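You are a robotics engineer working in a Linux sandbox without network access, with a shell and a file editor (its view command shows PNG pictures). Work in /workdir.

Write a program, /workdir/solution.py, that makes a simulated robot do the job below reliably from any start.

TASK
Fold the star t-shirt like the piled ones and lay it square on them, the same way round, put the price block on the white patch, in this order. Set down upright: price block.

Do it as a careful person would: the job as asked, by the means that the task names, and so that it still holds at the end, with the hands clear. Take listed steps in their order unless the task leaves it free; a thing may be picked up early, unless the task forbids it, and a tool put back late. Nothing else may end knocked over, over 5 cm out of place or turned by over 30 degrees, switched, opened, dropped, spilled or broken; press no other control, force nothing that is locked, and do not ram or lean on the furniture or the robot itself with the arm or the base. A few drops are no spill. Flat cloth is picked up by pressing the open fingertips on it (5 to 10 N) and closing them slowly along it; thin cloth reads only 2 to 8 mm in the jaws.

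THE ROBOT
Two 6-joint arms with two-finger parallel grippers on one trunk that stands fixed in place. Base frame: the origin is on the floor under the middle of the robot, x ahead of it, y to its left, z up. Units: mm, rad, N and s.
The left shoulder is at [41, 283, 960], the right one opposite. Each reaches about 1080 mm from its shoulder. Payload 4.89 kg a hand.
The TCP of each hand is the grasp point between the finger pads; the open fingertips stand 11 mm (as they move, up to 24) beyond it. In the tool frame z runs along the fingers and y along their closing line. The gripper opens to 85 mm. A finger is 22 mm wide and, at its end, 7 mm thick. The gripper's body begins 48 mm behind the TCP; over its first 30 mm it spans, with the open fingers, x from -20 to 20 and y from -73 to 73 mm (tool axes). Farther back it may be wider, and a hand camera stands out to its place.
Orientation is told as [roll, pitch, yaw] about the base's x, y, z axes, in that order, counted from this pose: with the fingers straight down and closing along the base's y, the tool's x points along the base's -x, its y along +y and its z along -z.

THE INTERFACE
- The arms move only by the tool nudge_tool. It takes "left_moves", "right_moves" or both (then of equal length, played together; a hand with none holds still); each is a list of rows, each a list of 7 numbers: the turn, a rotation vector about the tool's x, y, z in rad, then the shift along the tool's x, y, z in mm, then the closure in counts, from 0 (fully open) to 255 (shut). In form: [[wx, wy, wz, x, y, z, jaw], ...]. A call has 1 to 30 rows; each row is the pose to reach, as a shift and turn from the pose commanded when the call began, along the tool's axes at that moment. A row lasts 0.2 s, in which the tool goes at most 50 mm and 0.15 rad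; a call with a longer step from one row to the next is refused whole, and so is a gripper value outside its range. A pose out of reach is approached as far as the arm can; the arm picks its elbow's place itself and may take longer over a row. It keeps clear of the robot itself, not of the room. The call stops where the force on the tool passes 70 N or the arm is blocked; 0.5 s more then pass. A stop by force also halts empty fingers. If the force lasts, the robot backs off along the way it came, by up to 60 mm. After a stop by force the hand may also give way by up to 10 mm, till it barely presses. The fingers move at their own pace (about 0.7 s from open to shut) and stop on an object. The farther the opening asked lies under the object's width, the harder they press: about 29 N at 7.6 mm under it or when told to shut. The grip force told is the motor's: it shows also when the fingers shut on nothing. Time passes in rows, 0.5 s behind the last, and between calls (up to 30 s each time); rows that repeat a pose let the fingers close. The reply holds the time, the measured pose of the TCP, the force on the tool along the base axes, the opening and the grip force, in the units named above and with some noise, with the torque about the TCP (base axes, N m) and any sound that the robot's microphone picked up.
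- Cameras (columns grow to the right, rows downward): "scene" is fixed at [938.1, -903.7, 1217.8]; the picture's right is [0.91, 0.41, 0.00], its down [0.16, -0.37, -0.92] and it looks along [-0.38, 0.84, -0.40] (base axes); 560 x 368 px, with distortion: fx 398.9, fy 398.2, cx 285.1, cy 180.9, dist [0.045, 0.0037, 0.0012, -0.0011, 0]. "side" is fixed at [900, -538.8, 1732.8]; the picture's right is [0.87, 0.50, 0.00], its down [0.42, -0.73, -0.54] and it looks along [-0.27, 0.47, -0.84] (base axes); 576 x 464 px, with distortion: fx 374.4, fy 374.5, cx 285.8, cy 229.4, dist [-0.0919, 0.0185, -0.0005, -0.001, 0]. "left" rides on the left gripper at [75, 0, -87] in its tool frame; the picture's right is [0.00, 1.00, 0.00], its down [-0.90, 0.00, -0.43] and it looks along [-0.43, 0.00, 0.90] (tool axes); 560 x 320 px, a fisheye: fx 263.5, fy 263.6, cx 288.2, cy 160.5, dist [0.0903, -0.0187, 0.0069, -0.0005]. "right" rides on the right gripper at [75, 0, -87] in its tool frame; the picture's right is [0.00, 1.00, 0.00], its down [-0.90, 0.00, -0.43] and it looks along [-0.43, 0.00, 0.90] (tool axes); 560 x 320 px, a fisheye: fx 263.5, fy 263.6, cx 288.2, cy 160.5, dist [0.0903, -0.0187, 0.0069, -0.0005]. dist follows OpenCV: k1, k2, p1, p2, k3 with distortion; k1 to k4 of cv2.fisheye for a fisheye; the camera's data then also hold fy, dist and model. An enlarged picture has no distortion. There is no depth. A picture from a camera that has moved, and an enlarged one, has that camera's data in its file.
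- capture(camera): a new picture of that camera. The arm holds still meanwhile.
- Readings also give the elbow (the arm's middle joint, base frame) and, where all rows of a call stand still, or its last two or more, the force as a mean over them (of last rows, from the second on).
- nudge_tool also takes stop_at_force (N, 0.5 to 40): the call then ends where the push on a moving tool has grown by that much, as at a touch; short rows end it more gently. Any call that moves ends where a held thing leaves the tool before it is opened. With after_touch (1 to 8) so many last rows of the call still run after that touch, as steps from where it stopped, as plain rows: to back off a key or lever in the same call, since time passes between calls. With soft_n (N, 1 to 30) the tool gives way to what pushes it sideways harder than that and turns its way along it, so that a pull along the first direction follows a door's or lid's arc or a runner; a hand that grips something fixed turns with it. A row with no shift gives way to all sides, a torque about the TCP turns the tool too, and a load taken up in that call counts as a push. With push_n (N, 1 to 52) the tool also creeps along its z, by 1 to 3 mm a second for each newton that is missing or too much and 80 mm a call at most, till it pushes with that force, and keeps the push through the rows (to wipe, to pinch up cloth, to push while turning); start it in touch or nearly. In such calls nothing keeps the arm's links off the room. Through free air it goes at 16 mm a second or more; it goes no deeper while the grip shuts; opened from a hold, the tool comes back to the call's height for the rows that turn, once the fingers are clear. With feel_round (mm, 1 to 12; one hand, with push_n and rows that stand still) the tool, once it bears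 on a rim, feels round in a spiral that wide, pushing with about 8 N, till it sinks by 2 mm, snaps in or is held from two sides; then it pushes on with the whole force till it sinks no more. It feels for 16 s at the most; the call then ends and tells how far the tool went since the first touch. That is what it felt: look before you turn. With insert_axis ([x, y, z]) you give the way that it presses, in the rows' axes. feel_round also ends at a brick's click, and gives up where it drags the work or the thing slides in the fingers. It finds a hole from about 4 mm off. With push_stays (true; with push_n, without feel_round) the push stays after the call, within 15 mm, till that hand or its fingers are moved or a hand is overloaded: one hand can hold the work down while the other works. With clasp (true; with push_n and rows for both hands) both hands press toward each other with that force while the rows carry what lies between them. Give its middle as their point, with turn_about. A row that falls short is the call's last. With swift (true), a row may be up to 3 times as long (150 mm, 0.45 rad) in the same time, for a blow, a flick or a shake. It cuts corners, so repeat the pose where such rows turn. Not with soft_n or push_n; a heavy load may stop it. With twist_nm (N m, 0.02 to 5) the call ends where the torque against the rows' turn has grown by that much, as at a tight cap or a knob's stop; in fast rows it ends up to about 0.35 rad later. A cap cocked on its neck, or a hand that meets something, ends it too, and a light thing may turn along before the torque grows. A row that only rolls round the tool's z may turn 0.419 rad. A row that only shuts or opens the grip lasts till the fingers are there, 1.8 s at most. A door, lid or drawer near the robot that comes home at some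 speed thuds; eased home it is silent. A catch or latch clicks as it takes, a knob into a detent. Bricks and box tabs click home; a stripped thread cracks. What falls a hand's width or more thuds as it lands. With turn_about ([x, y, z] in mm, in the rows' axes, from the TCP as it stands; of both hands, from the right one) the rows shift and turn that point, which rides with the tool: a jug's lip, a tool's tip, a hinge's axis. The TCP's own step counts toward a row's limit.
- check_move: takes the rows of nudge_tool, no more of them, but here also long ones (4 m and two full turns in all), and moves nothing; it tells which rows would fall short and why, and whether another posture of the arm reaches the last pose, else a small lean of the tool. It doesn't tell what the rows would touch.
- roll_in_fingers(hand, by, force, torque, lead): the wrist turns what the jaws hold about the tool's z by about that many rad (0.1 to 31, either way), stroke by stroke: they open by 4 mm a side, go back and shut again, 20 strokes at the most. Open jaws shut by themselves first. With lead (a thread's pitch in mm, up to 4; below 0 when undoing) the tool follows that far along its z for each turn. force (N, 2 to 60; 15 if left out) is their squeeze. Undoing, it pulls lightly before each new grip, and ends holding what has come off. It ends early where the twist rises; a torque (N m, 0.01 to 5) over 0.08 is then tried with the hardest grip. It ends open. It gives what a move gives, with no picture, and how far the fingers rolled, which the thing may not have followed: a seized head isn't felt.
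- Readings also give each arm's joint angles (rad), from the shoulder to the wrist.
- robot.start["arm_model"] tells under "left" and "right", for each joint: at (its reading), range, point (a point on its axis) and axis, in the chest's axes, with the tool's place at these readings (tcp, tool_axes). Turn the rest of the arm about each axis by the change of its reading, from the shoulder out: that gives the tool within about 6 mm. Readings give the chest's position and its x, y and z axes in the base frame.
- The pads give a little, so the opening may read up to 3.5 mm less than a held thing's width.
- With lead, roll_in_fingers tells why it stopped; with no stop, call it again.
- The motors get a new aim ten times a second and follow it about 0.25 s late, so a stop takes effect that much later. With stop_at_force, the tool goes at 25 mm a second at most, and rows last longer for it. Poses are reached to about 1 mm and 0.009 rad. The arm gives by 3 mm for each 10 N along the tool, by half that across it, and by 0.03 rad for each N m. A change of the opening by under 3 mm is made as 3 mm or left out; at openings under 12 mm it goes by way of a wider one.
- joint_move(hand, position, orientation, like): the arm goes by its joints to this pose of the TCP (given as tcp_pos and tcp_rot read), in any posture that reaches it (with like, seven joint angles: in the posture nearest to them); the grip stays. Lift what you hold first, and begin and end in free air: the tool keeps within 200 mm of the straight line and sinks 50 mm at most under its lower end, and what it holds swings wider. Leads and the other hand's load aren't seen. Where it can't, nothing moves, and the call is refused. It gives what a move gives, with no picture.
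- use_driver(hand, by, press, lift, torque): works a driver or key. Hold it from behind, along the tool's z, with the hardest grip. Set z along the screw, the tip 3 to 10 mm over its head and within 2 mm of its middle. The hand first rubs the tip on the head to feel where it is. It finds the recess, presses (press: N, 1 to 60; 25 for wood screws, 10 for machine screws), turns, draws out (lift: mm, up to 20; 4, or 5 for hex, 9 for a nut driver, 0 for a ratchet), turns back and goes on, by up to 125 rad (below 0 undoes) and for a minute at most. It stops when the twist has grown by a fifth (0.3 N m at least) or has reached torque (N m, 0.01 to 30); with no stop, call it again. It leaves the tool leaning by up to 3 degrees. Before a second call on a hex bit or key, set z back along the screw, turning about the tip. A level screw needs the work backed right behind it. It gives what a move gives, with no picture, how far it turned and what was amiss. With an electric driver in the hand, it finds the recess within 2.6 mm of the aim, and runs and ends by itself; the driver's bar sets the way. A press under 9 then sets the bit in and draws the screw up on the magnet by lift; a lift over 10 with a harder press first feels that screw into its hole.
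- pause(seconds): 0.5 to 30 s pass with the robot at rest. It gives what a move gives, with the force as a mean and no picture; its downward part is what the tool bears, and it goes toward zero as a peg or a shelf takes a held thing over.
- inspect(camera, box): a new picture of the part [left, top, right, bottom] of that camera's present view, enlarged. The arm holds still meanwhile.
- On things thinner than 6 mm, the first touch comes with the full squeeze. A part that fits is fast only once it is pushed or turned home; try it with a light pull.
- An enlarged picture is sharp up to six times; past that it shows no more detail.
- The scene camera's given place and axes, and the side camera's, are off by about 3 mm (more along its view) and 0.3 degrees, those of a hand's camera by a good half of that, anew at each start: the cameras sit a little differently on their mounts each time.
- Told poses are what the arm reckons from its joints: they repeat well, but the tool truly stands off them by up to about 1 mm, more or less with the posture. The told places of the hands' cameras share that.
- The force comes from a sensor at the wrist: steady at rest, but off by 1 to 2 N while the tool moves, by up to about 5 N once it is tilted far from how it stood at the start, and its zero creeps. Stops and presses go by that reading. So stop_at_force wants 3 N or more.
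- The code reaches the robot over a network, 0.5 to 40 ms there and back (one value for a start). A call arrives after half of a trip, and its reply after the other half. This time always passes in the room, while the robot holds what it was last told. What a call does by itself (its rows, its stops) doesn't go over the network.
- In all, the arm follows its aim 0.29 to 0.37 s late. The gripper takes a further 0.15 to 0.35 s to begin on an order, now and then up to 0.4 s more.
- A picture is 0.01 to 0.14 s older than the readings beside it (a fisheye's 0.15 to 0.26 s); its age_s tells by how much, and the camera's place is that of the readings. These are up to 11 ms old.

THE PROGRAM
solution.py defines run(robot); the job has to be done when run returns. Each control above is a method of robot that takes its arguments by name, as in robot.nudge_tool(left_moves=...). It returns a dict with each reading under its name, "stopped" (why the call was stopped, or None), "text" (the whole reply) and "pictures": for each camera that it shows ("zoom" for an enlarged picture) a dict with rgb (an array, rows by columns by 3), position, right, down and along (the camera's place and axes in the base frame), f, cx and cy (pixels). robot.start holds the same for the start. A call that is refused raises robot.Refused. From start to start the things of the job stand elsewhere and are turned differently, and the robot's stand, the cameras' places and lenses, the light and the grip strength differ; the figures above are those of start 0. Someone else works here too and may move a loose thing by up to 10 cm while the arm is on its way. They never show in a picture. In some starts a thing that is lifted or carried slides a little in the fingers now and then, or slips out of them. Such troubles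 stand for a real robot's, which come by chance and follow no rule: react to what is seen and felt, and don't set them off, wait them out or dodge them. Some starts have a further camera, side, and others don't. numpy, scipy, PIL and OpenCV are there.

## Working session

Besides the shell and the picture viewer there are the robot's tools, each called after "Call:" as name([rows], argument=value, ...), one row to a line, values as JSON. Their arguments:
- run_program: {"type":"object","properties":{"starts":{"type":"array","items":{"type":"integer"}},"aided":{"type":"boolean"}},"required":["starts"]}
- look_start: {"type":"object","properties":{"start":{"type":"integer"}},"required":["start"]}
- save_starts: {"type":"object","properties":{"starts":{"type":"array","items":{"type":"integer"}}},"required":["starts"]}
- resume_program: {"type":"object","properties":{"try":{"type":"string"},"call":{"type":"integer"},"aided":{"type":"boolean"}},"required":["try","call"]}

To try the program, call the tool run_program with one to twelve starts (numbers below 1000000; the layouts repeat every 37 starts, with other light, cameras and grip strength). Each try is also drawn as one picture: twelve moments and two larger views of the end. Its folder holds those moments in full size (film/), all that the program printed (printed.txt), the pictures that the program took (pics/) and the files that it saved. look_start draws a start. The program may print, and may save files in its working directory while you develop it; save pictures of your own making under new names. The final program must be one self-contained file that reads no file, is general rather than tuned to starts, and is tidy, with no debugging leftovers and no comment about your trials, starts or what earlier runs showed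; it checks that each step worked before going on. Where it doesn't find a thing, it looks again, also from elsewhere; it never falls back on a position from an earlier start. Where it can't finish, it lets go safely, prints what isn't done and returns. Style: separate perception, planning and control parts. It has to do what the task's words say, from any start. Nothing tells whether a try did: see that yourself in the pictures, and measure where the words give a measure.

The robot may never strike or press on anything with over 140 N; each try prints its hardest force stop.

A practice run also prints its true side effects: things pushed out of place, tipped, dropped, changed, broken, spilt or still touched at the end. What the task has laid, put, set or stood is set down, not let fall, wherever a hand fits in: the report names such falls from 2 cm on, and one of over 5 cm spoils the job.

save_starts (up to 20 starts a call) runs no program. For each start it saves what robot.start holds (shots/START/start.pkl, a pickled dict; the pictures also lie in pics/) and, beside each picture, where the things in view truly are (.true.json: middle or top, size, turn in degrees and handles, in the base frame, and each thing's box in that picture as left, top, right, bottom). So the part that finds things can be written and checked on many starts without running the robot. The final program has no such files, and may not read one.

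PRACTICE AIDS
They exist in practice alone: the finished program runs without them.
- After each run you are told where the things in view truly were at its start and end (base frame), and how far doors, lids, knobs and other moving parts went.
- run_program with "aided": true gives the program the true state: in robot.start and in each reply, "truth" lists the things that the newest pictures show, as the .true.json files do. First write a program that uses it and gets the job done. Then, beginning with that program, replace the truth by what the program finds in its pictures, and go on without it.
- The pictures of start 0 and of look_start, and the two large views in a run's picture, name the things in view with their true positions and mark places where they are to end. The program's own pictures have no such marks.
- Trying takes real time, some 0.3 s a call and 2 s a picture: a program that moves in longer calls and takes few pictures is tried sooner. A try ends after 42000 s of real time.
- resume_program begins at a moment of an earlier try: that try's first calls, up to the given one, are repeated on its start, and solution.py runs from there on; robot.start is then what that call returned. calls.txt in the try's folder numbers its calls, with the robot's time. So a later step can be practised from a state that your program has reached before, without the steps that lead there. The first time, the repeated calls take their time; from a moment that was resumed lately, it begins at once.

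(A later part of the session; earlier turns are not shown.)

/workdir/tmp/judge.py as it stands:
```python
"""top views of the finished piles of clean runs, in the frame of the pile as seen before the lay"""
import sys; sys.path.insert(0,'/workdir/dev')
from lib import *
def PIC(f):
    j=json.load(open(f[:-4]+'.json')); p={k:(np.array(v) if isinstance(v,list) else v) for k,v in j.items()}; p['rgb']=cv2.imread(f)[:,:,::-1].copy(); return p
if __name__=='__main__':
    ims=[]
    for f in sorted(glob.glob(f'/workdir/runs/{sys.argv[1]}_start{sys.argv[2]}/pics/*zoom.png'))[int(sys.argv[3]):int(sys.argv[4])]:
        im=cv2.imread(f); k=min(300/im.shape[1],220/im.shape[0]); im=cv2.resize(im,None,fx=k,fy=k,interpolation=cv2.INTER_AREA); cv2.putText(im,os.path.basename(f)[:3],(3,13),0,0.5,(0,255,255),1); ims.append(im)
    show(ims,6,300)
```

Call:
run_program(starts=[702291,368224,326840,80137,277078,797794,877252,991632,695608,909081,277454,455948])

```text
start 702291: the program ran to its end; ended at 280 s after 168 calls; force stops 0; side effects: none; picture: runs/051_start702291/film.png
truly, at the start (base frame, mm): blue star t-shirt middle [747.0, 349.0, 778.0], its own corners (two of the hem, then the upper outer ends) [[679.0, 355.0, 746.0], [734.0, 350.0, 745.0], [766.0, 253.0, 745.0], [696.0, 436.0, 749.0]], the middle of its top edge [835.0, 336.0, 745.0], 21% lying open; price block middle [681.0, -463.0, 755.0], turned 73.0 degrees; white patch top [607.0, -273.0, 748.0], turned -93.0 degrees; white tub middle [740.0, 346.0, 780.0], turned -95.0 degrees; folded blue t-shirt middle [779.0, -287.0, 779.0], turned -92.0 degrees; black stall board middle [744.0, -280.0, 744.0], turned -93.0 degrees; folded blue t-shirt middle [789.0, -286.0, 758.0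], turned -95.0 degrees
truly, at the end (base frame, mm): blue star t-shirt middle [774.0, -286.0, 801.0], its own corners (two of the hem, then the upper outer ends) [[851.0, -311.0, 791.0], [862.0, -352.0, 791.0], [811.0, -365.0, 807.0], [799.0, -321.0, 791.0]], the middle of its top edge [891.0, -279.0, 795.0], 30% lying open; price block middle [609.0, -275.0, 763.0], turned 88.0 degrees; white patch top [607.0, -273.0, 748.0], turned -93.0 degrees; white tub middle [739.0, 344.0, 780.0], turned -96.0 degrees; folded blue t-shirt middle [778.0, -287.0, 779.0], turned -92.0 degrees; black stall board middle [744.0, -280.0, 744.0], turned -93.0 degrees; folded blue t-shirt middle [789.0, -286.0, 758.0], turned -95.0 degrees

start 368224: the program ran to its end; ended at 274 s after 167 calls; force stops 0; side effects: none; picture: runs/051_start368224/film.png
truly, at the start (base frame, mm): blue star t-shirt middle [835.0, 458.0, 778.0], its own corners (two of the hem, then the upper outer ends) [[775.0, 491.0, 746.0], [824.0, 464.0, 745.0], [816.0, 362.0, 745.0], [822.0, 558.0, 749.0]], the middle of its top edge [912.0, 412.0, 745.0], 21% lying open; price block middle [723.0, -442.0, 755.0], turned 123.0 degrees; white patch top [652.0, -204.0, 748.0], turned -90.0 degrees; black stall board middle [790.0, -204.0, 744.0], turned -90.0 degrees; folded blue t-shirt middle [825.0, -209.0, 779.0], turned -89.0 degrees; folded blue t-shirt middle [835.0, -205.0, 758.0], turned -91.0 degrees
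truly, at the end (base frame, mm): blue star t-shirt middle [820.0, -202.0, 802.0], its own corners (two of the hem, then the upper outer ends) [[914.0, -216.0, 791.0], [915.0, -262.0, 791.0], [832.0, -167.0, 813.0], [876.0, -216.0, 791.0]], the middle of its top edge [927.0, -195.0, 794.0], 27% lying open; price block middle [653.0, -207.0, 763.0], turned 91.0 degrees; white patch top [652.0, -204.0, 748.0], turned -90.0 degrees; folded blue t-shirt middle [825.0, -209.0, 779.0], turned -89.0 degrees; black stall board middle [790.0, -204.0, 744.0], turned -90.0 degrees; folded blue t-shirt middle [835.0, -205.0, 758.0], turned -91.0 degrees; white tub middle [827.0, 459.0, 780.0], turned -118.0 degrees

start 326840: the program ran to its end; ended at 286 s after 177 calls; force stops 0; side effects: none; picture: runs/051_start326840/film.png
truly, at the start (base frame, mm): blue star t-shirt middle [917.0, 440.0, 778.0], its own corners (two of the hem, then the upper outer ends) [[850.0, 451.0, 746.0], [905.0, 441.0, 745.0], [930.0, 343.0, 745.0], [872.0, 530.0, 749.0]], the middle of its top edge [1004.0, 421.0, 745.0], 20% lying open; price block middle [782.0, -363.0, 755.0], turned 102.0 degrees; white patch top [709.0, -140.0, 748.0], turned -90.0 degrees; folded blue t-shirt middle [881.0, -144.0, 779.0], turned -89.0 degrees; black stall board middle [846.0, -139.0, 744.0], turned -90.0 degrees; folded blue t-shirt middle [891.0, -139.0, 758.0], turned -91.0 degrees
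truly, at the end (base frame, mm): blue star t-shirt middle [865.0, -142.0, 803.0], its own corners (two of the hem, then the upper outer ends) [[924.0, -175.0, 793.0], [934.0, -202.0, 795.0], [878.0, -95.0, 809.0], [905.0, -169.0, 792.0]], the middle of its top edge [978.0, -143.0, 794.0], 28% lying open; price block middle [706.0, -143.0, 763.0], turned 90.0 degrees; white patch top [709.0, -140.0, 748.0], turned -90.0 degrees; folded blue t-shirt middle [881.0, -144.0, 779.0], turned -89.0 degrees; black stall board middle [846.0, -139.0, 744.0], turned -90.0 degrees; folded blue t-shirt middle [891.0, -139.0, 758.0], turned -91.0 degrees; white tub middle [912.0, 433.0, 780.0], turned -99.0 degrees

start 80137: the program ran to its end; ended at 31 s after 32 calls; force stops 0; side effects: none; picture: runs/051_start80137/film.png
truly, at the start (base frame, mm): blue star t-shirt middle [244.0, 823.0, 778.0], its own corners (two of the hem, then the upper outer ends) [[179.0, 800.0, 746.0], [232.0, 818.0, 745.0], [301.0, 744.0, 745.0], [161.0, 881.0, 749.0]], the middle of its top edge [329.0, 848.0, 745.0], 21% lying open; price block middle [802.0, 174.0, 755.0], turned 129.0 degrees; white patch top [592.0, 257.0, 748.0], turned -45.0 degrees; folded blue t-shirt middle [718.0, 375.0, 779.0], turned -44.0 degrees
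truly, at the end (base frame, mm): blue star t-shirt middle [244.0, 823.0, 778.0], its own corners (two of the hem, then the upper outer ends) [[179.0, 800.0, 746.0], [232.0, 818.0, 745.0], [301.0, 744.0, 745.0], [161.0, 881.0, 749.0]], the middle of its top edge [329.0, 848.0, 745.0], 21% lying open; price block middle [802.0, 174.0, 755.0], turned 129.0 degrees; white patch top [592.0, 257.0, 748.0], turned -45.0 degrees; folded blue t-shirt middle [718.0, 375.0, 779.0], turned -44.0 degrees; white tub middle [239.0, 818.0, 780.0], turned -70.0 degrees; black stall board middle [690.0, 354.0, 744.0], turned -45.0 degrees; folded blue t-shirt middle [722.0, 385.0, 758.0], turned -47.0 degrees
Not done: folding the shirt, as the right arm does not reach enough of the table.
Not done: placing the price block, which comes after the shirt.

start 277078: the program ran to its end; ended at 312 s after 193 calls; force stops 0; side effects: none; picture: runs/051_start277078/film.png
truly, at the start (base frame, mm): blue star t-shirt middle [918.0, 445.0, 778.0], its own corners (two of the hem, then the upper outer ends) [[850.0, 449.0, 746.0], [906.0, 445.0, 745.0], [940.0, 349.0, 745.0], [864.0, 530.0, 749.0]], the middle of its top edge [1007.0, 434.0, 745.0], 21% lying open; price block middle [755.0, -471.0, 755.0], turned 109.0 degrees; white patch top [708.0, -260.0, 748.0], turned -90.0 degrees; folded blue t-shirt middle [880.0, -264.0, 779.0], turned -88.0 degrees; black stall board middle [845.0, -260.0, 744.0], turned -90.0 degrees; folded blue t-shirt middle [890.0, -260.0, 758.0], turned -91.0 degrees
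truly, at the end (base frame, mm): blue star t-shirt middle [867.0, -259.0, 802.0], its own corners (two of the hem, then the upper outer ends) [[951.0, -280.0, 791.0], [964.0, -329.0, 791.0], [891.0, -323.0, 800.0], [900.0, -286.0, 794.0]], the middle of its top edge [974.0, -237.0, 796.0], 28% lying open; price block middle [708.0, -259.0, 763.0], turned 92.0 degrees; white patch top [708.0, -259.0, 748.0], turned -89.0 degrees; folded blue t-shirt middle [880.0, -262.0, 779.0], turned -88.0 degrees; black stall board middle [845.0, -257.0, 744.0], turned -89.0 degrees; folded blue t-shirt middle [890.0, -257.0, 758.0], turned -91.0 degrees; white tub middle [912.0, 442.0, 780.0], turned -93.0 degrees

start 797794: the program ran to its end; ended at 272 s after 167 calls; force stops 0; side effects: none; picture: runs/051_start797794/film.png
truly, at the start (base frame, mm): blue star t-shirt middle [835.0, 458.0, 778.0], its own corners (two of the hem, then the upper outer ends) [[775.0, 491.0, 746.0], [824.0, 464.0, 745.0], [816.0, 362.0, 745.0], [822.0, 558.0, 749.0]], the middle of its top edge [912.0, 412.0, 745.0], 21% lying open; price block middle [723.0, -442.0, 755.0], turned 123.0 degrees; white patch top [652.0, -204.0, 748.0], turned -90.0 degrees; white tub middle [828.0, 458.0, 780.0], turned -118.0 degrees; folded blue t-shirt middle [825.0, -209.0, 779.0], turned -89.0 degrees; black stall board middle [790.0, -204.0, 744.0], turned -90.0 degrees; folded blue t-shirt middle [835.0, -205.0, 758.0], turned -91.0 degrees
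truly, at the end (base frame, mm): blue star t-shirt middle [822.0, -200.0, 802.0], its own corners (two of the hem, then the upper outer ends) [[898.0, -200.0, 793.0], [912.0, -243.0, 791.0], [843.0, -154.0, 809.0], [854.0, -225.0, 794.0]], the middle of its top edge [937.0, -193.0, 790.0], 27% lying open; price block middle [651.0, -207.0, 763.0], turned 90.0 degrees; white patch top [652.0, -204.0, 748.0], turned -90.0 degrees; folded blue t-shirt middle [825.0, -209.0, 779.0], turned -89.0 degrees; black stall board middle [790.0, -204.0, 744.0], turned -90.0 degrees; folded blue t-shirt middle [835.0, -205.0, 758.0], turned -91.0 degrees; white tub middle [828.0, 459.0, 780.0], turned -118.0 degrees

start 877252: the program ran to its end; ended at 454 s after 262 calls; force stops 0; side effects: none; picture: runs/051_start877252/film.png
truly, at the start (base frame, mm): blue star t-shirt middle [917.0, 440.0, 778.0], its own corners (two of the hem, then the upper outer ends) [[850.0, 451.0, 746.0], [905.0, 441.0, 745.0], [930.0, 343.0, 745.0], [872.0, 530.0, 749.0]], the middle of its top edge [1004.0, 421.0, 745.0], 20% lying open; price block middle [782.0, -363.0, 755.0], turned 102.0 degrees; white patch top [709.0, -140.0, 748.0], turned -90.0 degrees; white tub middle [911.0, 438.0, 780.0], turned -99.0 degrees
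truly, at the end (base frame, mm): blue star t-shirt middle [867.0, -137.0, 802.0], its own corners (two of the hem, then the upper outer ends) [[982.0, -142.0, 791.0], [977.0, -209.0, 791.0], [905.0, -162.0, 798.0], [888.0, -180.0, 791.0]], the middle of its top edge [961.0, -125.0, 804.0], 27% lying open; price block middle [707.0, -143.0, 763.0], turned 91.0 degrees; white patch top [709.0, -140.0, 748.0], turned -90.0 degrees; folded blue t-shirt middle [881.0, -144.0, 779.0], turned -88.0 degrees; black stall board middle [846.0, -139.0, 744.0], turned -90.0 degrees; folded blue t-shirt middle [891.0, -140.0, 758.0], turned -91.0 degrees; white tub middle [912.0, 435.0, 780.0], turned -100.0 degrees
The shirt is taken up anew: the shirt does not lie flat.
The shirt is taken up anew: it does not hang by the right corners.

start 991632: the program ran to its end; ended at 30 s after 32 calls; force stops 0; side effects: none; picture: runs/051_start991632/film.png
truly, at the start (base frame, mm): blue star t-shirt middle [244.0, 823.0, 778.0], its own corners (two of the hem, then the upper outer ends) [[179.0, 800.0, 746.0], [232.0, 818.0, 745.0], [301.0, 744.0, 745.0], [161.0, 881.0, 749.0]], the middle of its top edge [329.0, 848.0, 745.0], 21% lying open; price block middle [802.0, 174.0, 755.0], turned 129.0 degrees; white patch top [592.0, 257.0, 748.0], turned -45.0 degrees; folded blue t-shirt middle [718.0, 375.0, 779.0], turned -44.0 degrees; folded blue t-shirt middle [722.0, 385.0, 758.0], turned -47.0 degrees; black stall board middle [690.0, 354.0, 744.0], turned -45.0 degrees; white tub middle [239.0, 818.0, 780.0], turned -70.0 degrees
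truly, at the end (base frame, mm): blue star t-shirt middle [244.0, 823.0, 778.0], its own corners (two of the hem, then the upper outer ends) [[179.0, 800.0, 746.0], [232.0, 818.0, 745.0], [301.0, 744.0, 745.0], [161.0, 881.0, 749.0]], the middle of its top edge [329.0, 848.0, 745.0], 21% lying open; price block middle [802.0, 174.0, 755.0], turned 129.0 degrees; white patch top [592.0, 257.0, 748.0], turned -45.0 degrees; folded blue t-shirt middle [718.0, 375.0, 779.0], turned -44.0 degrees; black stall board middle [690.0, 354.0, 744.0], turned -45.0 degrees; white tub middle [239.0, 818.0, 780.0], turned -70.0 degrees; folded blue t-shirt middle [722.0, 385.0, 758.0], turned -47.0 degrees
Not done: folding the shirt, as the right arm does not reach enough of the table.
Not done: placing the price block, which comes after the shirt.

start 695608: the program ran to its end; ended at 29 s after 32 calls; force stops 0; side effects: none; picture: runs/051_start695608/film.png
truly, at the start (base frame, mm): blue star t-shirt middle [244.0, 865.0, 778.0], its own corners (two of the hem, then the upper outer ends) [[186.0, 828.0, 746.0], [234.0, 858.0, 745.0], [318.0, 801.0, 745.0], [151.0, 903.0, 749.0]], the middle of its top edge [322.0, 908.0, 745.0], 21% lying open; price block middle [858.0, 215.0, 755.0], turned 113.0 degrees; white patch top [596.0, 317.0, 748.0], turned -44.0 degrees; folded blue t-shirt middle [720.0, 437.0, 779.0], turned -43.0 degrees; folded blue t-shirt middle [724.0, 447.0, 758.0], turned -46.0 degrees; black stall board middle [692.0, 415.0, 744.0], turned -44.0 degrees; white tub middle [241.0, 859.0, 780.0], turned -58.0 degrees
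truly, at the end (base frame, mm): blue star t-shirt middle [244.0, 865.0, 778.0], its own corners (two of the hem, then the upper outer ends) [[186.0, 828.0, 746.0], [234.0, 858.0, 745.0], [318.0, 801.0, 745.0], [151.0, 903.0, 749.0]], the middle of its top edge [322.0, 908.0, 745.0], 21% lying open; price block middle [858.0, 215.0, 755.0], turned 113.0 degrees; white patch top [596.0, 317.0, 748.0], turned -44.0 degrees; white tub middle [241.0, 859.0, 780.0], turned -58.0 degrees; folded blue t-shirt middle [720.0, 437.0, 779.0], turned -43.0 degrees; black stall board middle [692.0, 415.0, 744.0], turned -44.0 degrees; folded blue t-shirt middle [724.0, 447.0, 758.0], turned -46.0 degrees
Not done: folding the shirt, as the right arm does not reach enough of the table.
Not done: placing the price block, which comes after the shirt.

start 909081: the program ran to its end; ended at 295 s after 182 calls; force stops 0; side effects: none; picture: runs/051_start909081/film.png
truly, at the start (base frame, mm): blue star t-shirt middle [721.0, 728.0, 778.0], its own corners (two of the hem, then the upper outer ends) [[656.0, 751.0, 746.0], [709.0, 732.0, 745.0], [717.0, 631.0, 745.0], [692.0, 825.0, 749.0]], the middle of its top edge [803.0, 695.0, 745.0], 21% lying open; price block middle [597.0, -174.0, 755.0], turned 111.0 degrees; white patch top [507.0, 36.0, 748.0], turned -86.0 degrees; folded blue t-shirt middle [679.0, 44.0, 779.0], turned -84.0 degrees; black stall board middle [644.0, 46.0, 744.0], turned -86.0 degrees; folded blue t-shirt middle [691.0, 52.0, 758.0], turned -87.0 degrees
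truly, at the end (base frame, mm): blue star t-shirt middle [680.0, 60.0, 800.0], its own corners (two of the hem, then the upper outer ends) [[761.0, 67.0, 791.0], [793.0, -1.0, 791.0], [690.0, 94.0, 801.0], [710.0, 43.0, 791.0]], the middle of its top edge [793.0, 60.0, 794.0], 30% lying open; price block middle [509.0, 39.0, 763.0], turned 95.0 degrees; white patch top [511.0, 37.0, 748.0], turned -85.0 degrees; black stall board middle [648.0, 50.0, 744.0], turned -85.0 degrees; folded blue t-shirt middle [683.0, 49.0, 779.0], turned -83.0 degrees; folded blue t-shirt middle [695.0, 58.0, 758.0], turned -86.0 degrees; white tub middle [714.0, 727.0, 780.0], turned -109.0 degrees
The price block: a move ended early: stopped in row 13 (right hand): the held thing left the tool; the commanded pose is now the measured one.

start 277454: the program ran to its end; ended at 280 s after 169 calls; force stops 0; side effects: none; picture: runs/051_start277454/film.png
truly, at the start (base frame, mm): blue star t-shirt middle [721.0, 728.0, 778.0], its own corners (two of the hem, then the upper outer ends) [[656.0, 751.0, 746.0], [709.0, 732.0, 745.0], [717.0, 631.0, 745.0], [692.0, 825.0, 749.0]], the middle of its top edge [803.0, 695.0, 745.0], 21% lying open; price block middle [597.0, -174.0, 755.0], turned 111.0 degrees; white patch top [507.0, 36.0, 748.0], turned -86.0 degrees; folded blue t-shirt middle [679.0, 44.0, 779.0], turned -84.0 degrees; black stall board middle [644.0, 46.0, 744.0], turned -86.0 degrees
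truly, at the end (base frame, mm): blue star t-shirt middle [678.0, 54.0, 804.0], its own corners (two of the hem, then the upper outer ends) [[702.0, 26.0, 791.0], [768.0, 12.0, 791.0], [704.0, 81.0, 812.0], [726.0, 43.0, 791.0]], the middle of its top edge [789.0, 54.0, 793.0], 29% lying open; price block middle [506.0, 34.0, 763.0], turned 94.0 degrees; white patch top [507.0, 36.0, 748.0], turned -86.0 degrees; folded blue t-shirt middle [679.0, 44.0, 779.0], turned -84.0 degrees; black stall board middle [644.0, 46.0, 744.0], turned -86.0 degrees; folded blue t-shirt middle [691.0, 52.0, 758.0], turned -87.0 degrees; white tub middle [712.0, 726.0, 780.0], turned -109.0 degrees

start 455948: the program ran to its end; ended at 875 s after 501 calls; force stops 0; side effects: none; picture: runs/051_start455948/film.png
truly, at the start (base frame, mm): blue star t-shirt middle [932.0, 425.0, 778.0], its own corners (two of the hem, then the upper outer ends) [[863.0, 422.0, 746.0], [919.0, 424.0, 745.0], [964.0, 332.0, 745.0], [870.0, 504.0, 749.0]], the middle of its top edge [1021.0, 424.0, 745.0], 21% lying open; price block middle [776.0, -417.0, 755.0], turned 89.0 degrees; white patch top [762.0, -220.0, 748.0], turned -90.0 degrees; white tub middle [926.0, 421.0, 780.0], turned -88.0 degrees
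truly, at the end (base frame, mm): blue star t-shirt middle [945.0, -203.0, 802.0], its own corners (two of the hem, then the upper outer ends) [[1030.0, -228.0, 791.0], [1032.0, -248.0, 791.0], [949.0, -155.0, 808.0], [1002.0, -231.0, 791.0]], the middle of its top edge [1060.0, -206.0, 792.0], 28% lying open; price block middle [770.0, -222.0, 763.0], turned 93.0 degrees; white patch top [770.0, -219.0, 748.0], turned -87.0 degrees; white tub middle [923.0, 424.0, 780.0], turned -88.0 degrees; black stall board middle [907.0, -211.0, 744.0], turned -87.0 degrees; folded blue t-shirt middle [943.0, -214.0, 779.0], turned -85.0 degrees; folded blue t-shirt middle [955.0, -207.0, 758.0], turned -88.0 degrees
The shirt is taken up anew: it lies 25 mm off the pile.
The shirt is taken up anew: it does not hang by the right corners.
The shirt is taken up anew: the shirt does not lie flat.
The shirt is taken up anew: it does not hang by the right corners.
```

```bash
cd /workdir; python3 tmp/judge2.py 051
```

```text
702291 31 pile [219. 182.] lo [-120. -103.] hi [121. 103.] size [241. 206.] w [190 199 205 206 203] star [-2.  1.] -0.8 print 0.91
368224 0 pile [216. 180.] lo [-109.  -93.] hi [120. 107.] size [229. 200.] w [177 182 193 199 199] star [ 4. -4.] -1.8 print 1.0
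326840 19 pile [215. 179.] lo [-119.  -97.] hi [116. 100.] size [235. 197.] w [176 180 187 192 196] star [1. 0.] -7.1 print 1.01
80137 no lay
277078 22 pile [219. 182.] lo [-119.  -98.] hi [116. 108.] size [235. 206.] w [185 195 200 203 200] star [-9.  7.] -0.5 print 0.98
797794 0 pile [216. 179.] lo [-110.  -90.] hi [125. 106.] size [235. 196.] w [175 180 188 192 192] star [13. -1.] 0.5 print 0.91
877252 19 pile [215. 179.] lo [-114.  -87.] hi [117. 108.] size [231. 195.] w [174 183 189 193 194] star [-18.   5.] 2.1 print 1.04
991632 no lay
695608 no lay
909081 28 pile [220. 182.] lo [-109.  -96.] hi [129. 111.] size [238. 207.] w [203 206 203 203 202] star [ 2. -1.] -4.1 print 0.92
277454 28 pile [218. 182.] lo [-117.  -97.] hi [127. 102.] size [244. 199.] w [177 195 193 197 196] star [ 3. -9.] -3.3 print 0.96
455948 34 pile [214. 178.] lo [-108.  -89.] hi [139. 104.] size [247. 193.] w [173 182 188 191 191] star [10.  2.] -6.5 print 0.98
```

```bash
cd /workdir; sed -n 1,620p solution.py
```

```text
"""Folds the star t-shirt onto the pile, then sets the price block on the white patch.

The tub is slid aside to make room. The shirt is passed from hand to hand by its lowest tips till
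the hands hold two opposite corners, laid down askew, taken by a shoulder and the hem corner below
it, and spread chest up. It is doubled at the waist, pinched on the line of one side fold, and laid
on the pile in to-and-fro strokes that turn both sides under, and its folds are pressed flat.
Where an arm's reach needs it, the board with the pile is pushed along the table meanwhile.
The board and the tub go back to their places before the block is set on the patch.

Lengths are in mm and angles in rad. A bearing is an angle about the vertical, from the base's x.
"""
import cv2
import numpy as np
from scipy import ndimage, optimize
from scipy.spatial.transform import Rotation

HANDS = ("left", "right")
OTHER = {"left": "right", "right": "left"}
SIDE = {"left": 1, "right": -1}
UP = np.array([0.0, 0.0, 1.0])
FINGERS_DOWN = np.diag([-1.0, 1.0, -1.0])
JAW_WIDTH, PAD_HALF_WIDTH = 85.0, 11.0
CAMERA_IN_TOOL, CAMERA_SLANT = np.array([75.0, 0.0, -87.0]), 0.445

# Sizes of the things, along u and v of their frames, and their heights.
BOARD_SIZE, PATCH_SIZE, BLOCK_SIZE, TUB_SIZE = np.array([[335, 240], [45, 80], [26, 52], [217, 267]])
BOARD_HEIGHT, BLOCK_HEIGHT, TUB_HEIGHT = 8.0, 30.0, 80.0
PATCH_TO_BOARD, PATCH_TO_PILE = 137.0, 170.0

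# The shirt's frame lies midway between the collar's tips, with u towards the collar.
# Half of its outline runs from the middle of the neck round to the middle of the hem.
HALF_OUTLINE = [(-13, 0), (-10, 28), (0, 54), (-15, 73), (-25, 100), (-51, 155), (-68, 185), (-113, 253),
                (-198, 201), (-187, 163), (-440, 159), (-440, 0)]
NECK, CUFF, HEM = 1, 8, 11
SHIRT_LENGTH, SHIRT_HALF_WIDTH, STAR_DEPTH, STAR_RADIUS, STAR_AREA = 440.0, 160.0, 161.0, 57.0, 4000.0


class Trouble(Exception):
    """A step did not work out."""


MISHAPS = Trouble, ValueError, IndexError  # the latter two come from measuring something that is not there


# --------------------------------------------------------------------------
# Geometry
# --------------------------------------------------------------------------

def unit(v):
    return np.asarray(v, float) / (np.linalg.norm(v) + 1e-12)


def dist(a, b):
    return float(np.linalg.norm(np.subtract(a, b)))


def turn(vector):
    """Rotation matrix of a rotation vector."""
    return cv2.Rodrigues(np.asarray(vector, float))[0]


def rotvec(matrix):
    return Rotation.from_matrix(matrix).as_rotvec()


def wrap(angle, period=2 * np.pi):
    return (angle + period / 2) % period - period / 2


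def bearing(v):
    return float(np.arctan2(v[1], v[0]))


def heading(angle):
    return np.array([np.cos(angle), np.sin(angle), 0.0])


def at_height(p, z):
    return np.array([p[0], p[1], z], float)


def tool_frame(direction, tilt=0.0):
    """Fingers leaning by tilt towards the bearing direction, with the jaws closing level across it."""
    return turn(UP * direction) @ turn([0, -tilt, 0]) @ FINGERS_DOWN


def tip_reach(gap):
    """How far the fingertips stand beyond the TCP at an opening."""
    return 11.0 + 13.0 * (1 - (gap / JAW_WIDTH) ** 1.7)


class Frame:
    """A level frame: u runs along its bearing, v to the left of that, z up."""

    def __init__(self, origin, angle):
        self.origin, self.angle = np.array(origin, float), float(angle)
        self.u, self.v = heading(angle), heading(angle + np.pi / 2)

    def point(self, u, v, z=0.0):
        return self.origin + u * self.u + v * self.v + z * UP

    def local(self, p):
        d = np.asarray(p, float) - self.origin
        return np.stack([d @ self.u, d @ self.v], -1)

    def at(self, u, v, angle=0.0):
        """The frame with its origin at (u, v) of this one, turned by angle."""
        return Frame(self.point(u, v), self.angle + angle)

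    def under(self, p, angle=0.0):
        return self.at(*self.local(p), angle)

    def beyond(self, p, size):
        """How far points lie outside a rectangle of that size about the origin; below zero inside it."""
        return (np.abs(self.local(p)) - size / 2).max(-1)


class Kinematics:
    """One arm's joints, to tell beforehand whether a pose can be reached."""

    JOINTS = [0, 1, 3, 4, 5, 6]

    def __init__(self, model, chest):
        self.rest = np.array(model["at"])[self.JOINTS]
        self.limits = np.array(model["range"])[self.JOINTS] + [0.08, -0.08]
        self.limits[2, 0] = 0.25  # the elbow stays a little bent
        self.points = np.array(model["point"])[self.JOINTS] + chest
        self.axes = np.array([unit(a) for a in model["axis"]])[self.JOINTS]
        self.tcp = np.array(model["tcp"]) + chest
        self.tool = Rotation.from_matrix(np.array(model["tool_axes"]).T).as_matrix()
        self.base = self.points[0]

    def forward(self, q):
        rot, shift, points, axes = np.eye(3), np.zeros(3), [], []
        for point, axis, angle in zip(self.points, self.axes, q - self.rest):
            points.append(rot @ point + shift)
            axes.append(rot @ axis)
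            step = turn(axis * angle)
            shift = rot @ (point - step @ point) + shift
            rot = rot @ step
        return rot @ self.tcp + shift, rot @ self.tool, np.array(points), np.array(axes)

    def solve(self, p, rot):
        """Joint angles for a pose, or None."""
        q = self.rest.copy()
        for _ in range(40):
            now, now_rot, points, axes = self.forward(q)
            error = np.r_[(p - now) / 300, cv2.Rodrigues(rot @ now_rot.T)[0].ravel()]
            if np.abs(error).max() < 2e-3:
                return q
            jac = np.vstack([np.cross(axes, now - points).T / 300, axes.T])
            step = jac.T @ np.linalg.solve(jac @ jac.T + 1e-3 * np.eye(6), error)
            q = np.clip(q + step * min(1, 0.5 / np.abs(step).max()), *self.limits.T)
        return None

    def reaches(self, p, rot):
        """Whether a pose can be reached with a little to spare."""
        return self.solve(p + 6 * heading(self.outward(p)), rot) is not None

    def outward(self, p):
        """Bearing from the arm's base to a point."""
        return bearing(p - self.base)

    def radius(self, p):
        return np.linalg.norm((p - self.base)[..., :2], axis=-1)


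# --------------------------------------------------------------------------
# Perception
# --------------------------------------------------------------------------

BLUE, DEEP_BLUE = 0.15, 0.22


def project(pic, points):
    """Pixels (column, row) of points in a hand camera's picture, fisheye or enlarged."""
    d = np.asarray(points, float) - pic["position"]
    x, y, z = d @ pic["right"], d @ pic["down"], d @ pic["along"]
    if pic.get("model") == "fisheye":
        r = np.hypot(x, y) + 1e-9
        t = np.minimum(np.arctan2(r, z), 1.5)
        scale = t * np.polyval([*pic["dist"][::-1], 1], t**2) / r
    else:
        scale = 1 / np.maximum(z, 1e-3)
    pixels = np.stack([pic["cx"] + pic["f"] * x * scale, pic["cy"] + pic.get("fy", pic["f"]) * y * scale], -1)
    return np.clip(pixels, -1e4, 1e4)


def ray(pic, pixel):
    """The direction through a pixel of a fisheye picture."""
    lens = np.array([[pic["f"], 0, pic["cx"]], [0, pic["fy"], pic["cy"]], [0, 0, 1]])
    x, y = cv2.fisheye.undistortPoints(np.array([[pixel]], float), lens, np.array(pic["dist"], float)).ravel()
    return unit(np.array([x, y, 1]) @ [pic["right"], pic["down"], pic["along"]])


def triangulate(pics, directions):
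    """Where rays from the pictures' cameras meet, or None if they pass each other."""
    across = [np.eye(3) - np.outer(d, d) for d in directions]
    point = np.linalg.solve(sum(across), sum(m @ pic["position"] for m, pic in zip(across, pics)))
    miss = max(np.linalg.norm(m @ (point - pic["position"])) for m, pic in zip(across, pics))
    return point if miss < 15 else None


def blueness(rgb):
    rgb = cv2.GaussianBlur(rgb.astype(np.float32), (0, 0), 1.0)
    return (rgb[..., 2] - rgb[..., 0]) / (rgb[..., 2] + rgb[..., 0] + 20)


def largest(mask, structure=None):
    """The largest connected part of a mask."""
    labels, count = ndimage.label(mask, structure)
    return labels == np.bincount(labels.ravel())[1:].argmax() + 1 if count else mask


def resample(line, step=3.0):
    """Evenly spaced points along a line of complex points."""
    run = np.r_[0, np.cumsum(np.abs(np.diff(line)))]
    at = np.arange(0, run[-1], step)
    return np.interp(at, run, line.real) + 1j * np.interp(at, run, line.imag)


def outline(first, last):
    """A stretch of the shirt's outline between two corners; those on its right side count below zero."""
    half = np.array([complex(*p) for p in HALF_OUTLINE])
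    return resample(np.r_[half[:0:-1].conj(), half][HEM + first:HEM + last + 1])


def lower_outline():
    """The shirt's outline from its left side at the belly round the hem to its right side."""
    corner = complex(*HALF_OUTLINE[HEM - 1])
    return resample(np.array([corner + 170, corner, corner.conjugate(), corner.conjugate() + 170]))


class TopView:
    """A picture redrawn to scale at the height z of a frame; rows run along its u, columns along its v."""

    def __init__(self, pic, frame, u_range, v_range, z=0.0, step=1.5):
        self.frame, self.step = frame, step
        self.u, self.v = np.meshgrid(np.arange(*u_range, step), np.arange(*v_range, step), indexing="ij")
        self.points = frame.point(self.u[..., None], self.v[..., None])
        pixels = project(pic, self.points + z * UP).astype(np.float32)
        self.rgb = cv2.remap(pic["rgb"], pixels[..., 0], pixels[..., 1], cv2.INTER_LINEAR)
        self.seen = ((pixels >= 0) & (pixels <= np.array(pic["rgb"].shape[1::-1]) - 1)).all(-1)

    def sample(self, image, points):
        """An image's values at complex points (u + iv)."""
        cells = [(points.real - self.u[0, 0]) / self.step, (points.imag - self.v[0, 0]) / self.step]
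        return ndimage.map_coordinates(image, cells, order=1, mode="nearest")


class Silhouette:
    """The largest stretch of blue cloth in a top view, or in a part of it."""

    def __init__(self, view, within=True):
        blue = ndimage.binary_opening((blueness(view.rgb) > BLUE) & within, iterations=2)
        self.view, self.mask = view, ndimage.binary_fill_holes(largest(blue))
        self.area = self.mask.sum() * view.step**2
        inner, outer = (ndimage.distance_transform_edt(m) for m in (self.mask, ~self.mask))
        self.depth = ndimage.gaussian_filter(inner - outer, 0.8) * view.step

    def middle(self):
        return self.view.points[self.mask].mean(0)

    def rim(self):
        """The boundary as complex points (u + iv), anticlockwise."""
        if self.area < 2000:
            raise Trouble("no shirt is in view")
        cells = cv2.findContours(self.mask.astype(np.uint8), cv2.RETR_EXTERNAL, cv2.CHAIN_APPROX_NONE)[0][0][:, 0]
        rim = ndimage.gaussian_filter1d((self.view.u + 1j * self.view.v)[cells[:, 1], cells[:, 0]], 1.5, mode="wrap")
        return resample(rim if np.sum((rim.conj() * np.roll(rim, -1)).imag) > 0 else rim[::-1])

    def rim_in(self, frame):
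        rim = self.rim()[:, None]
        return frame.local(self.view.frame.point(rim.real, rim.imag))

    def fit(self, shape, about):
        """The frame near the bearing about in which a stretch of outline lies best on the rim, and the share that does."""
        rim, middle = self.rim(), shape.mean()
        stretches = rim[(np.arange(len(rim))[:, None] + np.arange(len(shape))) % len(rim)]
        centres = stretches.mean(1)

        def gaps(x):
            return self.view.sample(self.depth, x[0] + 1j * x[1] + np.exp(1j * x[2]) * (shape - middle))

        guesses = np.stack([centres.real, centres.imag, np.angle(stretches @ (shape - middle).conj())])
        cost = np.minimum(np.abs(gaps(guesses[..., None])), 15).mean(1)
        swing = np.abs(wrap(self.view.frame.angle + guesses[2] - about))
        cost[swing > max(0.5, swing.min())] = np.inf
        lows = np.flatnonzero(np.isfinite(cost) & (cost == ndimage.minimum_filter1d(cost, 9, mode="wrap")))
        best = min((optimize.least_squares(gaps, guesses[:, i], loss="cauchy", f_scale=2.5, x_scale=[1, 1, 0.01])
                    for i in lows[np.argsort(cost[lows])[:5]]), key=lambda fit: fit.cost)
        u, v, angle = best.x
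        origin = u + 1j * v - np.exp(1j * angle) * middle
        return self.view.frame.at(origin.real, origin.imag, angle), np.mean(np.abs(best.fun) < 5)


def find_star(view, about):
    """The shirt's frame as told by the star on its chest, near the bearing about, or None."""
    tint, cells = blueness(view.rgb), view.u + 1j * view.v
    printed = np.clip((DEEP_BLUE - tint) / 0.14, 0, 1)
    on_cloth = ndimage.uniform_filter(printed, int(130 / view.step)) < 0.55
    core = np.where(on_cloth, ndimage.gaussian_filter(tint, 6 / view.step), 1)
    yellow = np.clip(core.min() + 0.2 - tint, 0, None) * (np.abs(cells - cells.flat[core.argmin()]) < 25)
    if core.min() > 0 or not yellow.any():
        return None
    middle = np.average(cells, weights=yellow)
    weight = printed * (np.abs(cells - middle) < STAR_RADIUS - 9)
    five_points = np.sum(weight * (cells - middle)**5) / np.sum(weight * np.abs(cells - middle)**5)
    if abs(five_points) < 0.45:
        return None
    angle = about + wrap(view.frame.angle + np.angle(five_points) / 5 - about, 0.4 * np.pi)
    return view.frame.at(middle.real, middle.imag, angle - view.frame.angle).at(STAR_DEPTH, 0)


def star_share(silhouette):
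    """How much of the star shows on the cloth. Where it reaches the rim, it is a bay in the silhouette."""
    view = silhouette.view
    printed = (blueness(view.rgb) < 0.1) * view.step**2 / STAR_AREA
    bridged = ndimage.distance_transform_edt(ndimage.binary_fill_holes(silhouette.depth > -14)) * view.step - 14
    with_bays = printed[bridged > 10].sum()
    return with_bays if with_bays > 0.4 else printed[silhouette.depth > 10].sum()


def taper(silhouette, frame):
    """The logarithm of how much more cloth lies at the silhouette's left end than at its right end."""
    v = frame.local(silhouette.view.points[silhouette.mask])[:, 1]
    return np.log(np.sum(v > v.max() - 100) / np.sum(v < v.min() + 100))


def lowest_tip(pics, top, floor, slant, step=4.0):
    """The lowest tip of the shirt that hangs from top, carved from level pictures, or None.

    A tip counts as lower by slant for each mm that it is nearer to the last camera."""
    across = np.arange(-180, 181, step)
    heights = np.arange(floor, top[2] - 120, step)
    grid = np.stack(np.meshgrid(top[0] + across, top[1] + across, heights, indexing="ij"), -1)
    cells = np.arange(grid.size // 3)
    for pic in pics:
        blue = blueness(pic["rgb"]) > DEEP_BLUE
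        openings = cv2.GaussianBlur(pic["rgb"], (0, 0), 1.0).max(-1) < 35
        cloth = ndimage.binary_dilation(blue, iterations=30, mask=blue | openings)
        swaying = ndimage.maximum_filter1d(cloth, 9, axis=1)
        pixels = project(pic, grid.reshape(-1, 3)[cells])
        cells = cells[ndimage.map_coordinates(swaying, pixels.T[::-1], order=0)]
    solid = np.zeros(grid.shape[:3], bool)
    solid.flat[cells] = True
    body = largest(solid, np.ones((3, 3, 3)))
    if body.sum() * step**3 < 2e4:
        return None
    points = grid[body]
    score = points[:, 2] + slant * points @ heading(bearing(top - pics[-1]["position"]))
    near = np.linalg.norm(points - points[score.argmin()], axis=1) < 50
    tip = np.average(points[near], 0, np.exp((score.min() - score[near]) / 2))
    return at_height(tip, points[np.linalg.norm(points - tip, axis=1) < 14, 2].min())


def against_ring(depth):
    inside, ring = depth > 0, (depth <= 0) & (depth > -9)
    return inside / inside.sum() - ring / ring.sum()


def along_outline(depth):
    line = np.exp(-(depth / 2.5)**2)
    return line / line.sum()


def find_rectangle(view, size, layers, least, rounding=0.0, within=True, swing=np.pi / 2):
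    """The frame of the rectangle, turned by swing at most, that fits a top view best; None if it scores under least.

    A layer is an image with a function that weighs its cells by their depth in the rectangle."""
    reach = int((np.hypot(*size) / 2 + 10) / view.step)
    span = np.arange(-reach, reach + 1) * view.step

    def scores(angle):
        cells = (span[:, None] + 1j * span) * np.exp(-1j * angle)
        a, b = np.abs(cells.real) - size[0] / 2 + rounding, np.abs(cells.imag) - size[1] / 2 + rounding
        depth = rounding - np.hypot(np.maximum(a, 0), np.maximum(b, 0)) - np.minimum(np.maximum(a, b), 0)
        total = sum(cv2.filter2D(image.astype(np.float32), -1, weigh(depth), borderType=cv2.BORDER_REPLICATE)
                    for image, weigh in layers)
        return total * (view.seen & within)

    angle = 0.0
    for turns in np.linspace(-swing, swing, 41), np.linspace(-0.06, 0.06, 9):
        angle = max(angle + turns, key=lambda a: scores(a).max())
    score = scores(angle)
    best = score.argmax()
    return view.frame.at(view.u.flat[best], view.v.flat[best], angle) if score.max() > least else None


def find_patch(view):
    """The white patch's frame, or None."""
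    white = np.log(view.rgb.min(-1) + 20.0) - np.abs(blueness(view.rgb))
    white[~view.seen] = np.median(white)
    return find_rectangle(view, PATCH_SIZE, [(white, against_ring)], 0.5)


def find_tub(view):
    """The frame of the tub, which is paler than the wood and whose rim shows as a thin white line, or None."""
    white, tint = np.log(view.rgb.min(-1) + 20.0), blueness(view.rgb)
    thin = np.minimum((white - ndimage.grey_opening(white, int(11 / view.step) | 1)) / 0.1, 1)
    pale = np.clip((tint - np.percentile(tint[view.seen], 25)) / 0.06, 0, 1)
    seen = ndimage.binary_erosion(view.seen, iterations=4)
    return find_rectangle(view, TUB_SIZE, [(thin * seen, along_outline), (pale * seen, against_ring)], 0.6, 18, swing=1.0)


def find_block(view):
    """The frame of the price block, whose top is redder than what is around it and sharply edged, or None."""
    light = np.log(cv2.GaussianBlur(view.rgb.astype(np.float32), (0, 0), 1.0 / view.step) + 10)
    warmth = light[..., 0] - light[..., 2]
    wood = np.median(warmth[warmth >= min(0.1, warmth.max())])
    on_board = ndimage.binary_fill_holes((warmth < 0.5 * wood) & view.seen)
    lit = light[..., 0] > ndimage.maximum_filter(light[..., 0], int(30 / view.step)) - 0.7
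    redder = np.clip((warmth - wood * np.where(on_board, 0.2, 1)) / 0.12, 0, 1) * lit
    slope = np.linalg.norm(np.gradient(light, view.step, axis=(0, 1)), axis=0).max(-1)
    free = view.seen & ~ndimage.binary_fill_holes(blueness(view.rgb) > BLUE)
    layers = [(redder, against_ring), (np.minimum(slope / 0.03, 1), along_outline)]
    return find_rectangle(view, BLOCK_SIZE, layers, 1.3, 2, ndimage.binary_erosion(free, iterations=int(20 / view.step)))


def find_edge(view):
    """The frame whose v axis is the last long straight edge as u grows, where the table begins, or None."""
    change = ndimage.gaussian_filter(np.log(view.rgb + 10.0), (3 / view.step, 6 / view.step, 0), order=(1, 0, 0))
    inside = ndimage.binary_erosion(view.seen, iterations=8, border_value=1)
    sharpness = np.linalg.norm(change, axis=-1) / view.step * inside
    middle, slopes = view.v[0].mean(), np.arange(-0.2, 0.2, 0.005)
    scores = np.array([np.percentile(view.sample(sharpness, view.u + slope * (view.v - middle) + 1j * view.v), 30, 1)
                       for slope in slopes])
    best = scores.max(0)
    peaks = np.flatnonzero((best == ndimage.maximum_filter1d(best, 21)) & (best > max(0.02, 0.5 * best.max())))
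    if not peaks.size:
        return None
    return view.frame.at(view.u[peaks[-1], 0], middle, -np.arctan(slopes[scores[:, peaks[-1]].argmax()]))


def find_board(pics):
    """From two high pictures: the frame that points from the white patch to the star on the pile, and how
    much higher that star lies. None if they don't show both."""
    directions = []
    for pic in pics:
        blue = blueness(pic["rgb"]) > BLUE
        print_on_cloth = largest(ndimage.binary_fill_holes(blue) & ~blue)
        if print_on_cloth.sum() < 50:
            return None
        directions.append(ray(pic, ndimage.center_of_mass(print_on_cloth)[::-1]))
    star = triangulate(pics, directions)
    if star is None:
        return None
    patches = [find_patch(TopView(pic, Frame(star - 40 * UP, 0), (-190, 190), (-190, 190), step=2.0)) for pic in pics]
    if None in patches:
        return None
    patch = triangulate(pics, [unit(p.origin - pic["position"]) for p, pic in zip(patches, pics)])
    if patch is None or not 10 < star[2] - patch[2] < 70 or not 80 < dist(star, patch) < 170:
        return None
    return Frame(patch, bearing(star - patch)), star[2] - patch[2]


def find_pile(view):
    """The pile's frame and size, and the frame of its top shirt, or None."""
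    shirt = find_star(view, view.frame.angle)
    if shirt is None:
        return None
    rim = Silhouette(view).rim_in(shirt)
    return shirt.at(*(rim.max(0) + rim.min(0)) / 2), np.ptp(rim, axis=0), shirt


def find_doubled(rim):
    """From the doubled shirt's rim in its own frame: u of the waist fold and of the open end, both on its right side.

    None if it is not evenly doubled."""
    edge = rim[(rim[:, 0] < -185) & (np.abs(rim[:, 1]) < 110)]
    if len(edge) < 50 or rim[np.abs(rim[:, 1]) < 100, 0].max() > 8:
        return None
    slope, waist = np.polyfit(edge[:, 1], edge[:, 0], 1)
    if abs(slope) > 0.15 or abs(waist + SHIRT_LENGTH / 2) > 25:
        return None
    return waist + slope * SIDE_FOLD, rim[np.abs(rim[:, 1] + 112) < 11, 0].max(initial=-SHIRT_LENGTH)


def misfit(view, site):
    """By how much the top shirt is larger than the pile, sticks out past it or its own collar, or lies off the one below."""
    shirt = find_star(view, site.pile.angle)
    if shirt is None:
        return np.inf
    silhouette = Silhouette(view)
    rim = silhouette.rim_in(site.pile)
    oversize, overhang = np.ptp(rim, axis=0) - site.pile_size, np.abs(rim) - site.pile_size / 2
    offsets = [site.pile_shirt.local(shirt.point(u, 0)) - [u, 0] for u in (0, -site.pile_size[0])]
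    past_collar = silhouette.rim_in(shirt)[:, 0].max() - HALF_OUTLINE[0][0]
    return max(oversize.max(), overhang.max(), past_collar, np.abs(offsets).max())


# --------------------------------------------------------------------------
# Planning. A waypoint is (TCP, orientation, opening); what it leaves out or gives as None is kept.
# A grip is (fingertips, orientation), and an arm leans outwards from it as far as its reach needs.
# --------------------------------------------------------------------------

HANG_HEIGHT = 620.0
SIDE_FOLD = -88.0
FULL_REACH = 1078.0
BESIDE_PATCH = -78.0  # where the block rides on the board
SIDE_LEANS = [{"left": left, "right": right} for left, right in ((0, 0), (0.3, 0.2), (0.55, 0.35), (0.8, 0.5))]

# Where the hands take the two ends of the pinched side fold over the pile, as (v, z): out to the left
# while the loose side settles, then back to the right. Repeating this takes the pleats out of that side.
STROKE = {"left": [(-22, 328), (178, 156), (80, 135), (-10, 75), (-74, 24)],
          "right": [(-72, 328), (123, 152), (61, 114), (-15, 65), (-62, 24)]}
STROKES = 3
FOLD_SPOTS = [(50, -60), (-20, -60), (-88, -60), (-92, 0), (-88, 60), (-40, 60), (10, 60), (60, 60)]


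class Site:
    """What stands where, as last seen."""

    def __init__(self):
        self.table = None  # on the near edge, with u onto the table; the free room begins a half board to its left
        self.table_end = None  # v of the table's left end
        self.patch = self.board_home = self.board_aside = self.tub = self.tub_home = None
        self.pile = self.pile_size = self.pile_shirt = None  # at the height of the pile's top

    def tub_aside(self, shift):
        """Where the tub is out of the way and still stands safely; farther back if the board is to come far towards it."""
        u = np.clip(self.table.local(self.tub_home.origin)[0], 250 if shift > 100 else 190, 260)
        return self.table.at(u, self.table_end - 72)

    def board(self):
        """The frame on the table under the middle of the board that carries the pile and the patch."""
        return self.table.under(self.patch.point(PATCH_TO_BOARD, 0), self.patch.angle - self.table.angle)

    def board_to(self, goal):
        """How far the board has to go to the left to stand abreast of a frame."""
        return (goal.origin - self.board().origin) @ self.table.v

    def on_support(self, block):
        """The block's frame at the height of what it stands on."""
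        support = self.patch if self.board().beyond(block.origin, BOARD_SIZE) < 0 else self.table
        return support.under(block.origin, block.angle - support.angle)


def stands_within(block, spot):
    """Whether the block stands wholly on a spot of the patch's size."""
    corners = [block.point(a * BLOCK_SIZE[0] / 2, b * BLOCK_SIZE[1] / 2) for a in (-1, 1) for b in (-1, 1)]
    return spot.beyond(corners, PATCH_SIZE).max() < 1


def lean(arm, tip, rot, least=0.0, gap=0.0):
    """The waypoint for a grip."""
    axis = np.cross(heading(arm.outward(tip)), UP)
    for tilt in np.arange(least, 1.45, 0.05):
        leaning = turn(axis * tilt) @ rot
        if arm.reaches(tip - leaning[:, 2] * tip_reach(gap), leaning):
            return tip - leaning[:, 2] * tip_reach(gap), leaning, gap
    raise Trouble("a place is out of reach")


def least_tilt(arm, tip, direction, start=0.0):
    """The least tilt along a bearing, from start on, at which the fingers reach a point from above; or None."""
    outwards = np.sign(np.cos(arm.outward(tip) - direction))
    for tilt in start + outwards * np.arange(0, 1.0, 0.05):
        rot = tool_frame(direction, tilt)
        if all(arm.reaches(tip + UP * z - rot[:, 2] * 22, rot) for z in (0, 60)):
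            return tilt
    return None


def view_from_above(arm, points, direction, steepest=1.5):
    """The waypoint from which the hand's camera sees the points, as steeply as the reach allows."""
    ahead, aside = heading(direction), heading(direction + np.pi / 2)
    for slope in np.arange(steepest, 0.5, -0.08):
        for distance in range(300, 700, 20):
            camera = points.mean(0) - distance * (ahead * np.cos(slope) - UP * np.sin(slope))
            angles = np.arctan2((points - camera) @ ahead, camera[2] - points[:, 2])
            if np.ptp(angles) < 0.68 and np.abs((points - camera) @ aside).max() < distance:
                break
        rot = tool_frame(direction, angles.max() - 0.1 - CAMERA_SLANT)
        if arm.reaches(camera - rot @ CAMERA_IN_TOOL + 8 * UP, rot):
            return camera - rot @ CAMERA_IN_TOOL, rot, JAW_WIDTH
    raise Trouble("a view is out of reach")


def view_from_beside(point, direction):
    """The waypoint from which the hand's camera looks level at a point."""
    rot = tool_frame(direction, np.pi / 2 - CAMERA_SLANT)
    return point - 300 * heading(direction) - rot @ CAMERA_IN_TOOL, rot, JAW_WIDTH


def parking(arms, table, hand):
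    tip = table.point(0, 640 if hand == "left" else -20, 230)
    return lean(arms[hand], tip, tool_frame(table.angle), gap=JAW_WIDTH)


def hanging_place(arms, table):
    """The frame on the table over which both arms can best get at a hanging shirt."""
    def cost(place):
        radii = [arm.radius(place.origin) for arm in arms.values()]
        return dist(place.origin, table.point(170, 300)) + 5 * (max(690 - min(radii), 0) + max(max(radii) - 950, 0))

    return min((table.at(u, v) for u in range(130, 420, 10) for v in range(0, 400, 10)), key=cost)


def abreast(frame, u, z, width, rots=None):
    """Grips on both sides of a frame's u axis."""
    return {h: (frame.point(u, SIDE[h] * width / 2, z), rots[h] if rots else tool_frame(frame.angle)) for h in HANDS}


def way_through(arms, steps):
    """Both hands' waypoints for steps of (grips, least lean)."""
    return {h: [lean(arms[h], *grips[h], least) for grips, least in steps] for h in HANDS}


def in_reach(arms, grips):
    if any(arms[h].radius(tip) > 1065 for h, (tip, _) in grips.items()):
        return False
    try:
        return bool(way_through(arms, [(grips, 0.6)]))
    except Trouble:
        return False


def ways_apart(arms, table, choices):
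    """Ways for hands that work close together, for choices of (steps of grips, how far each hand leans to its side)."""
```

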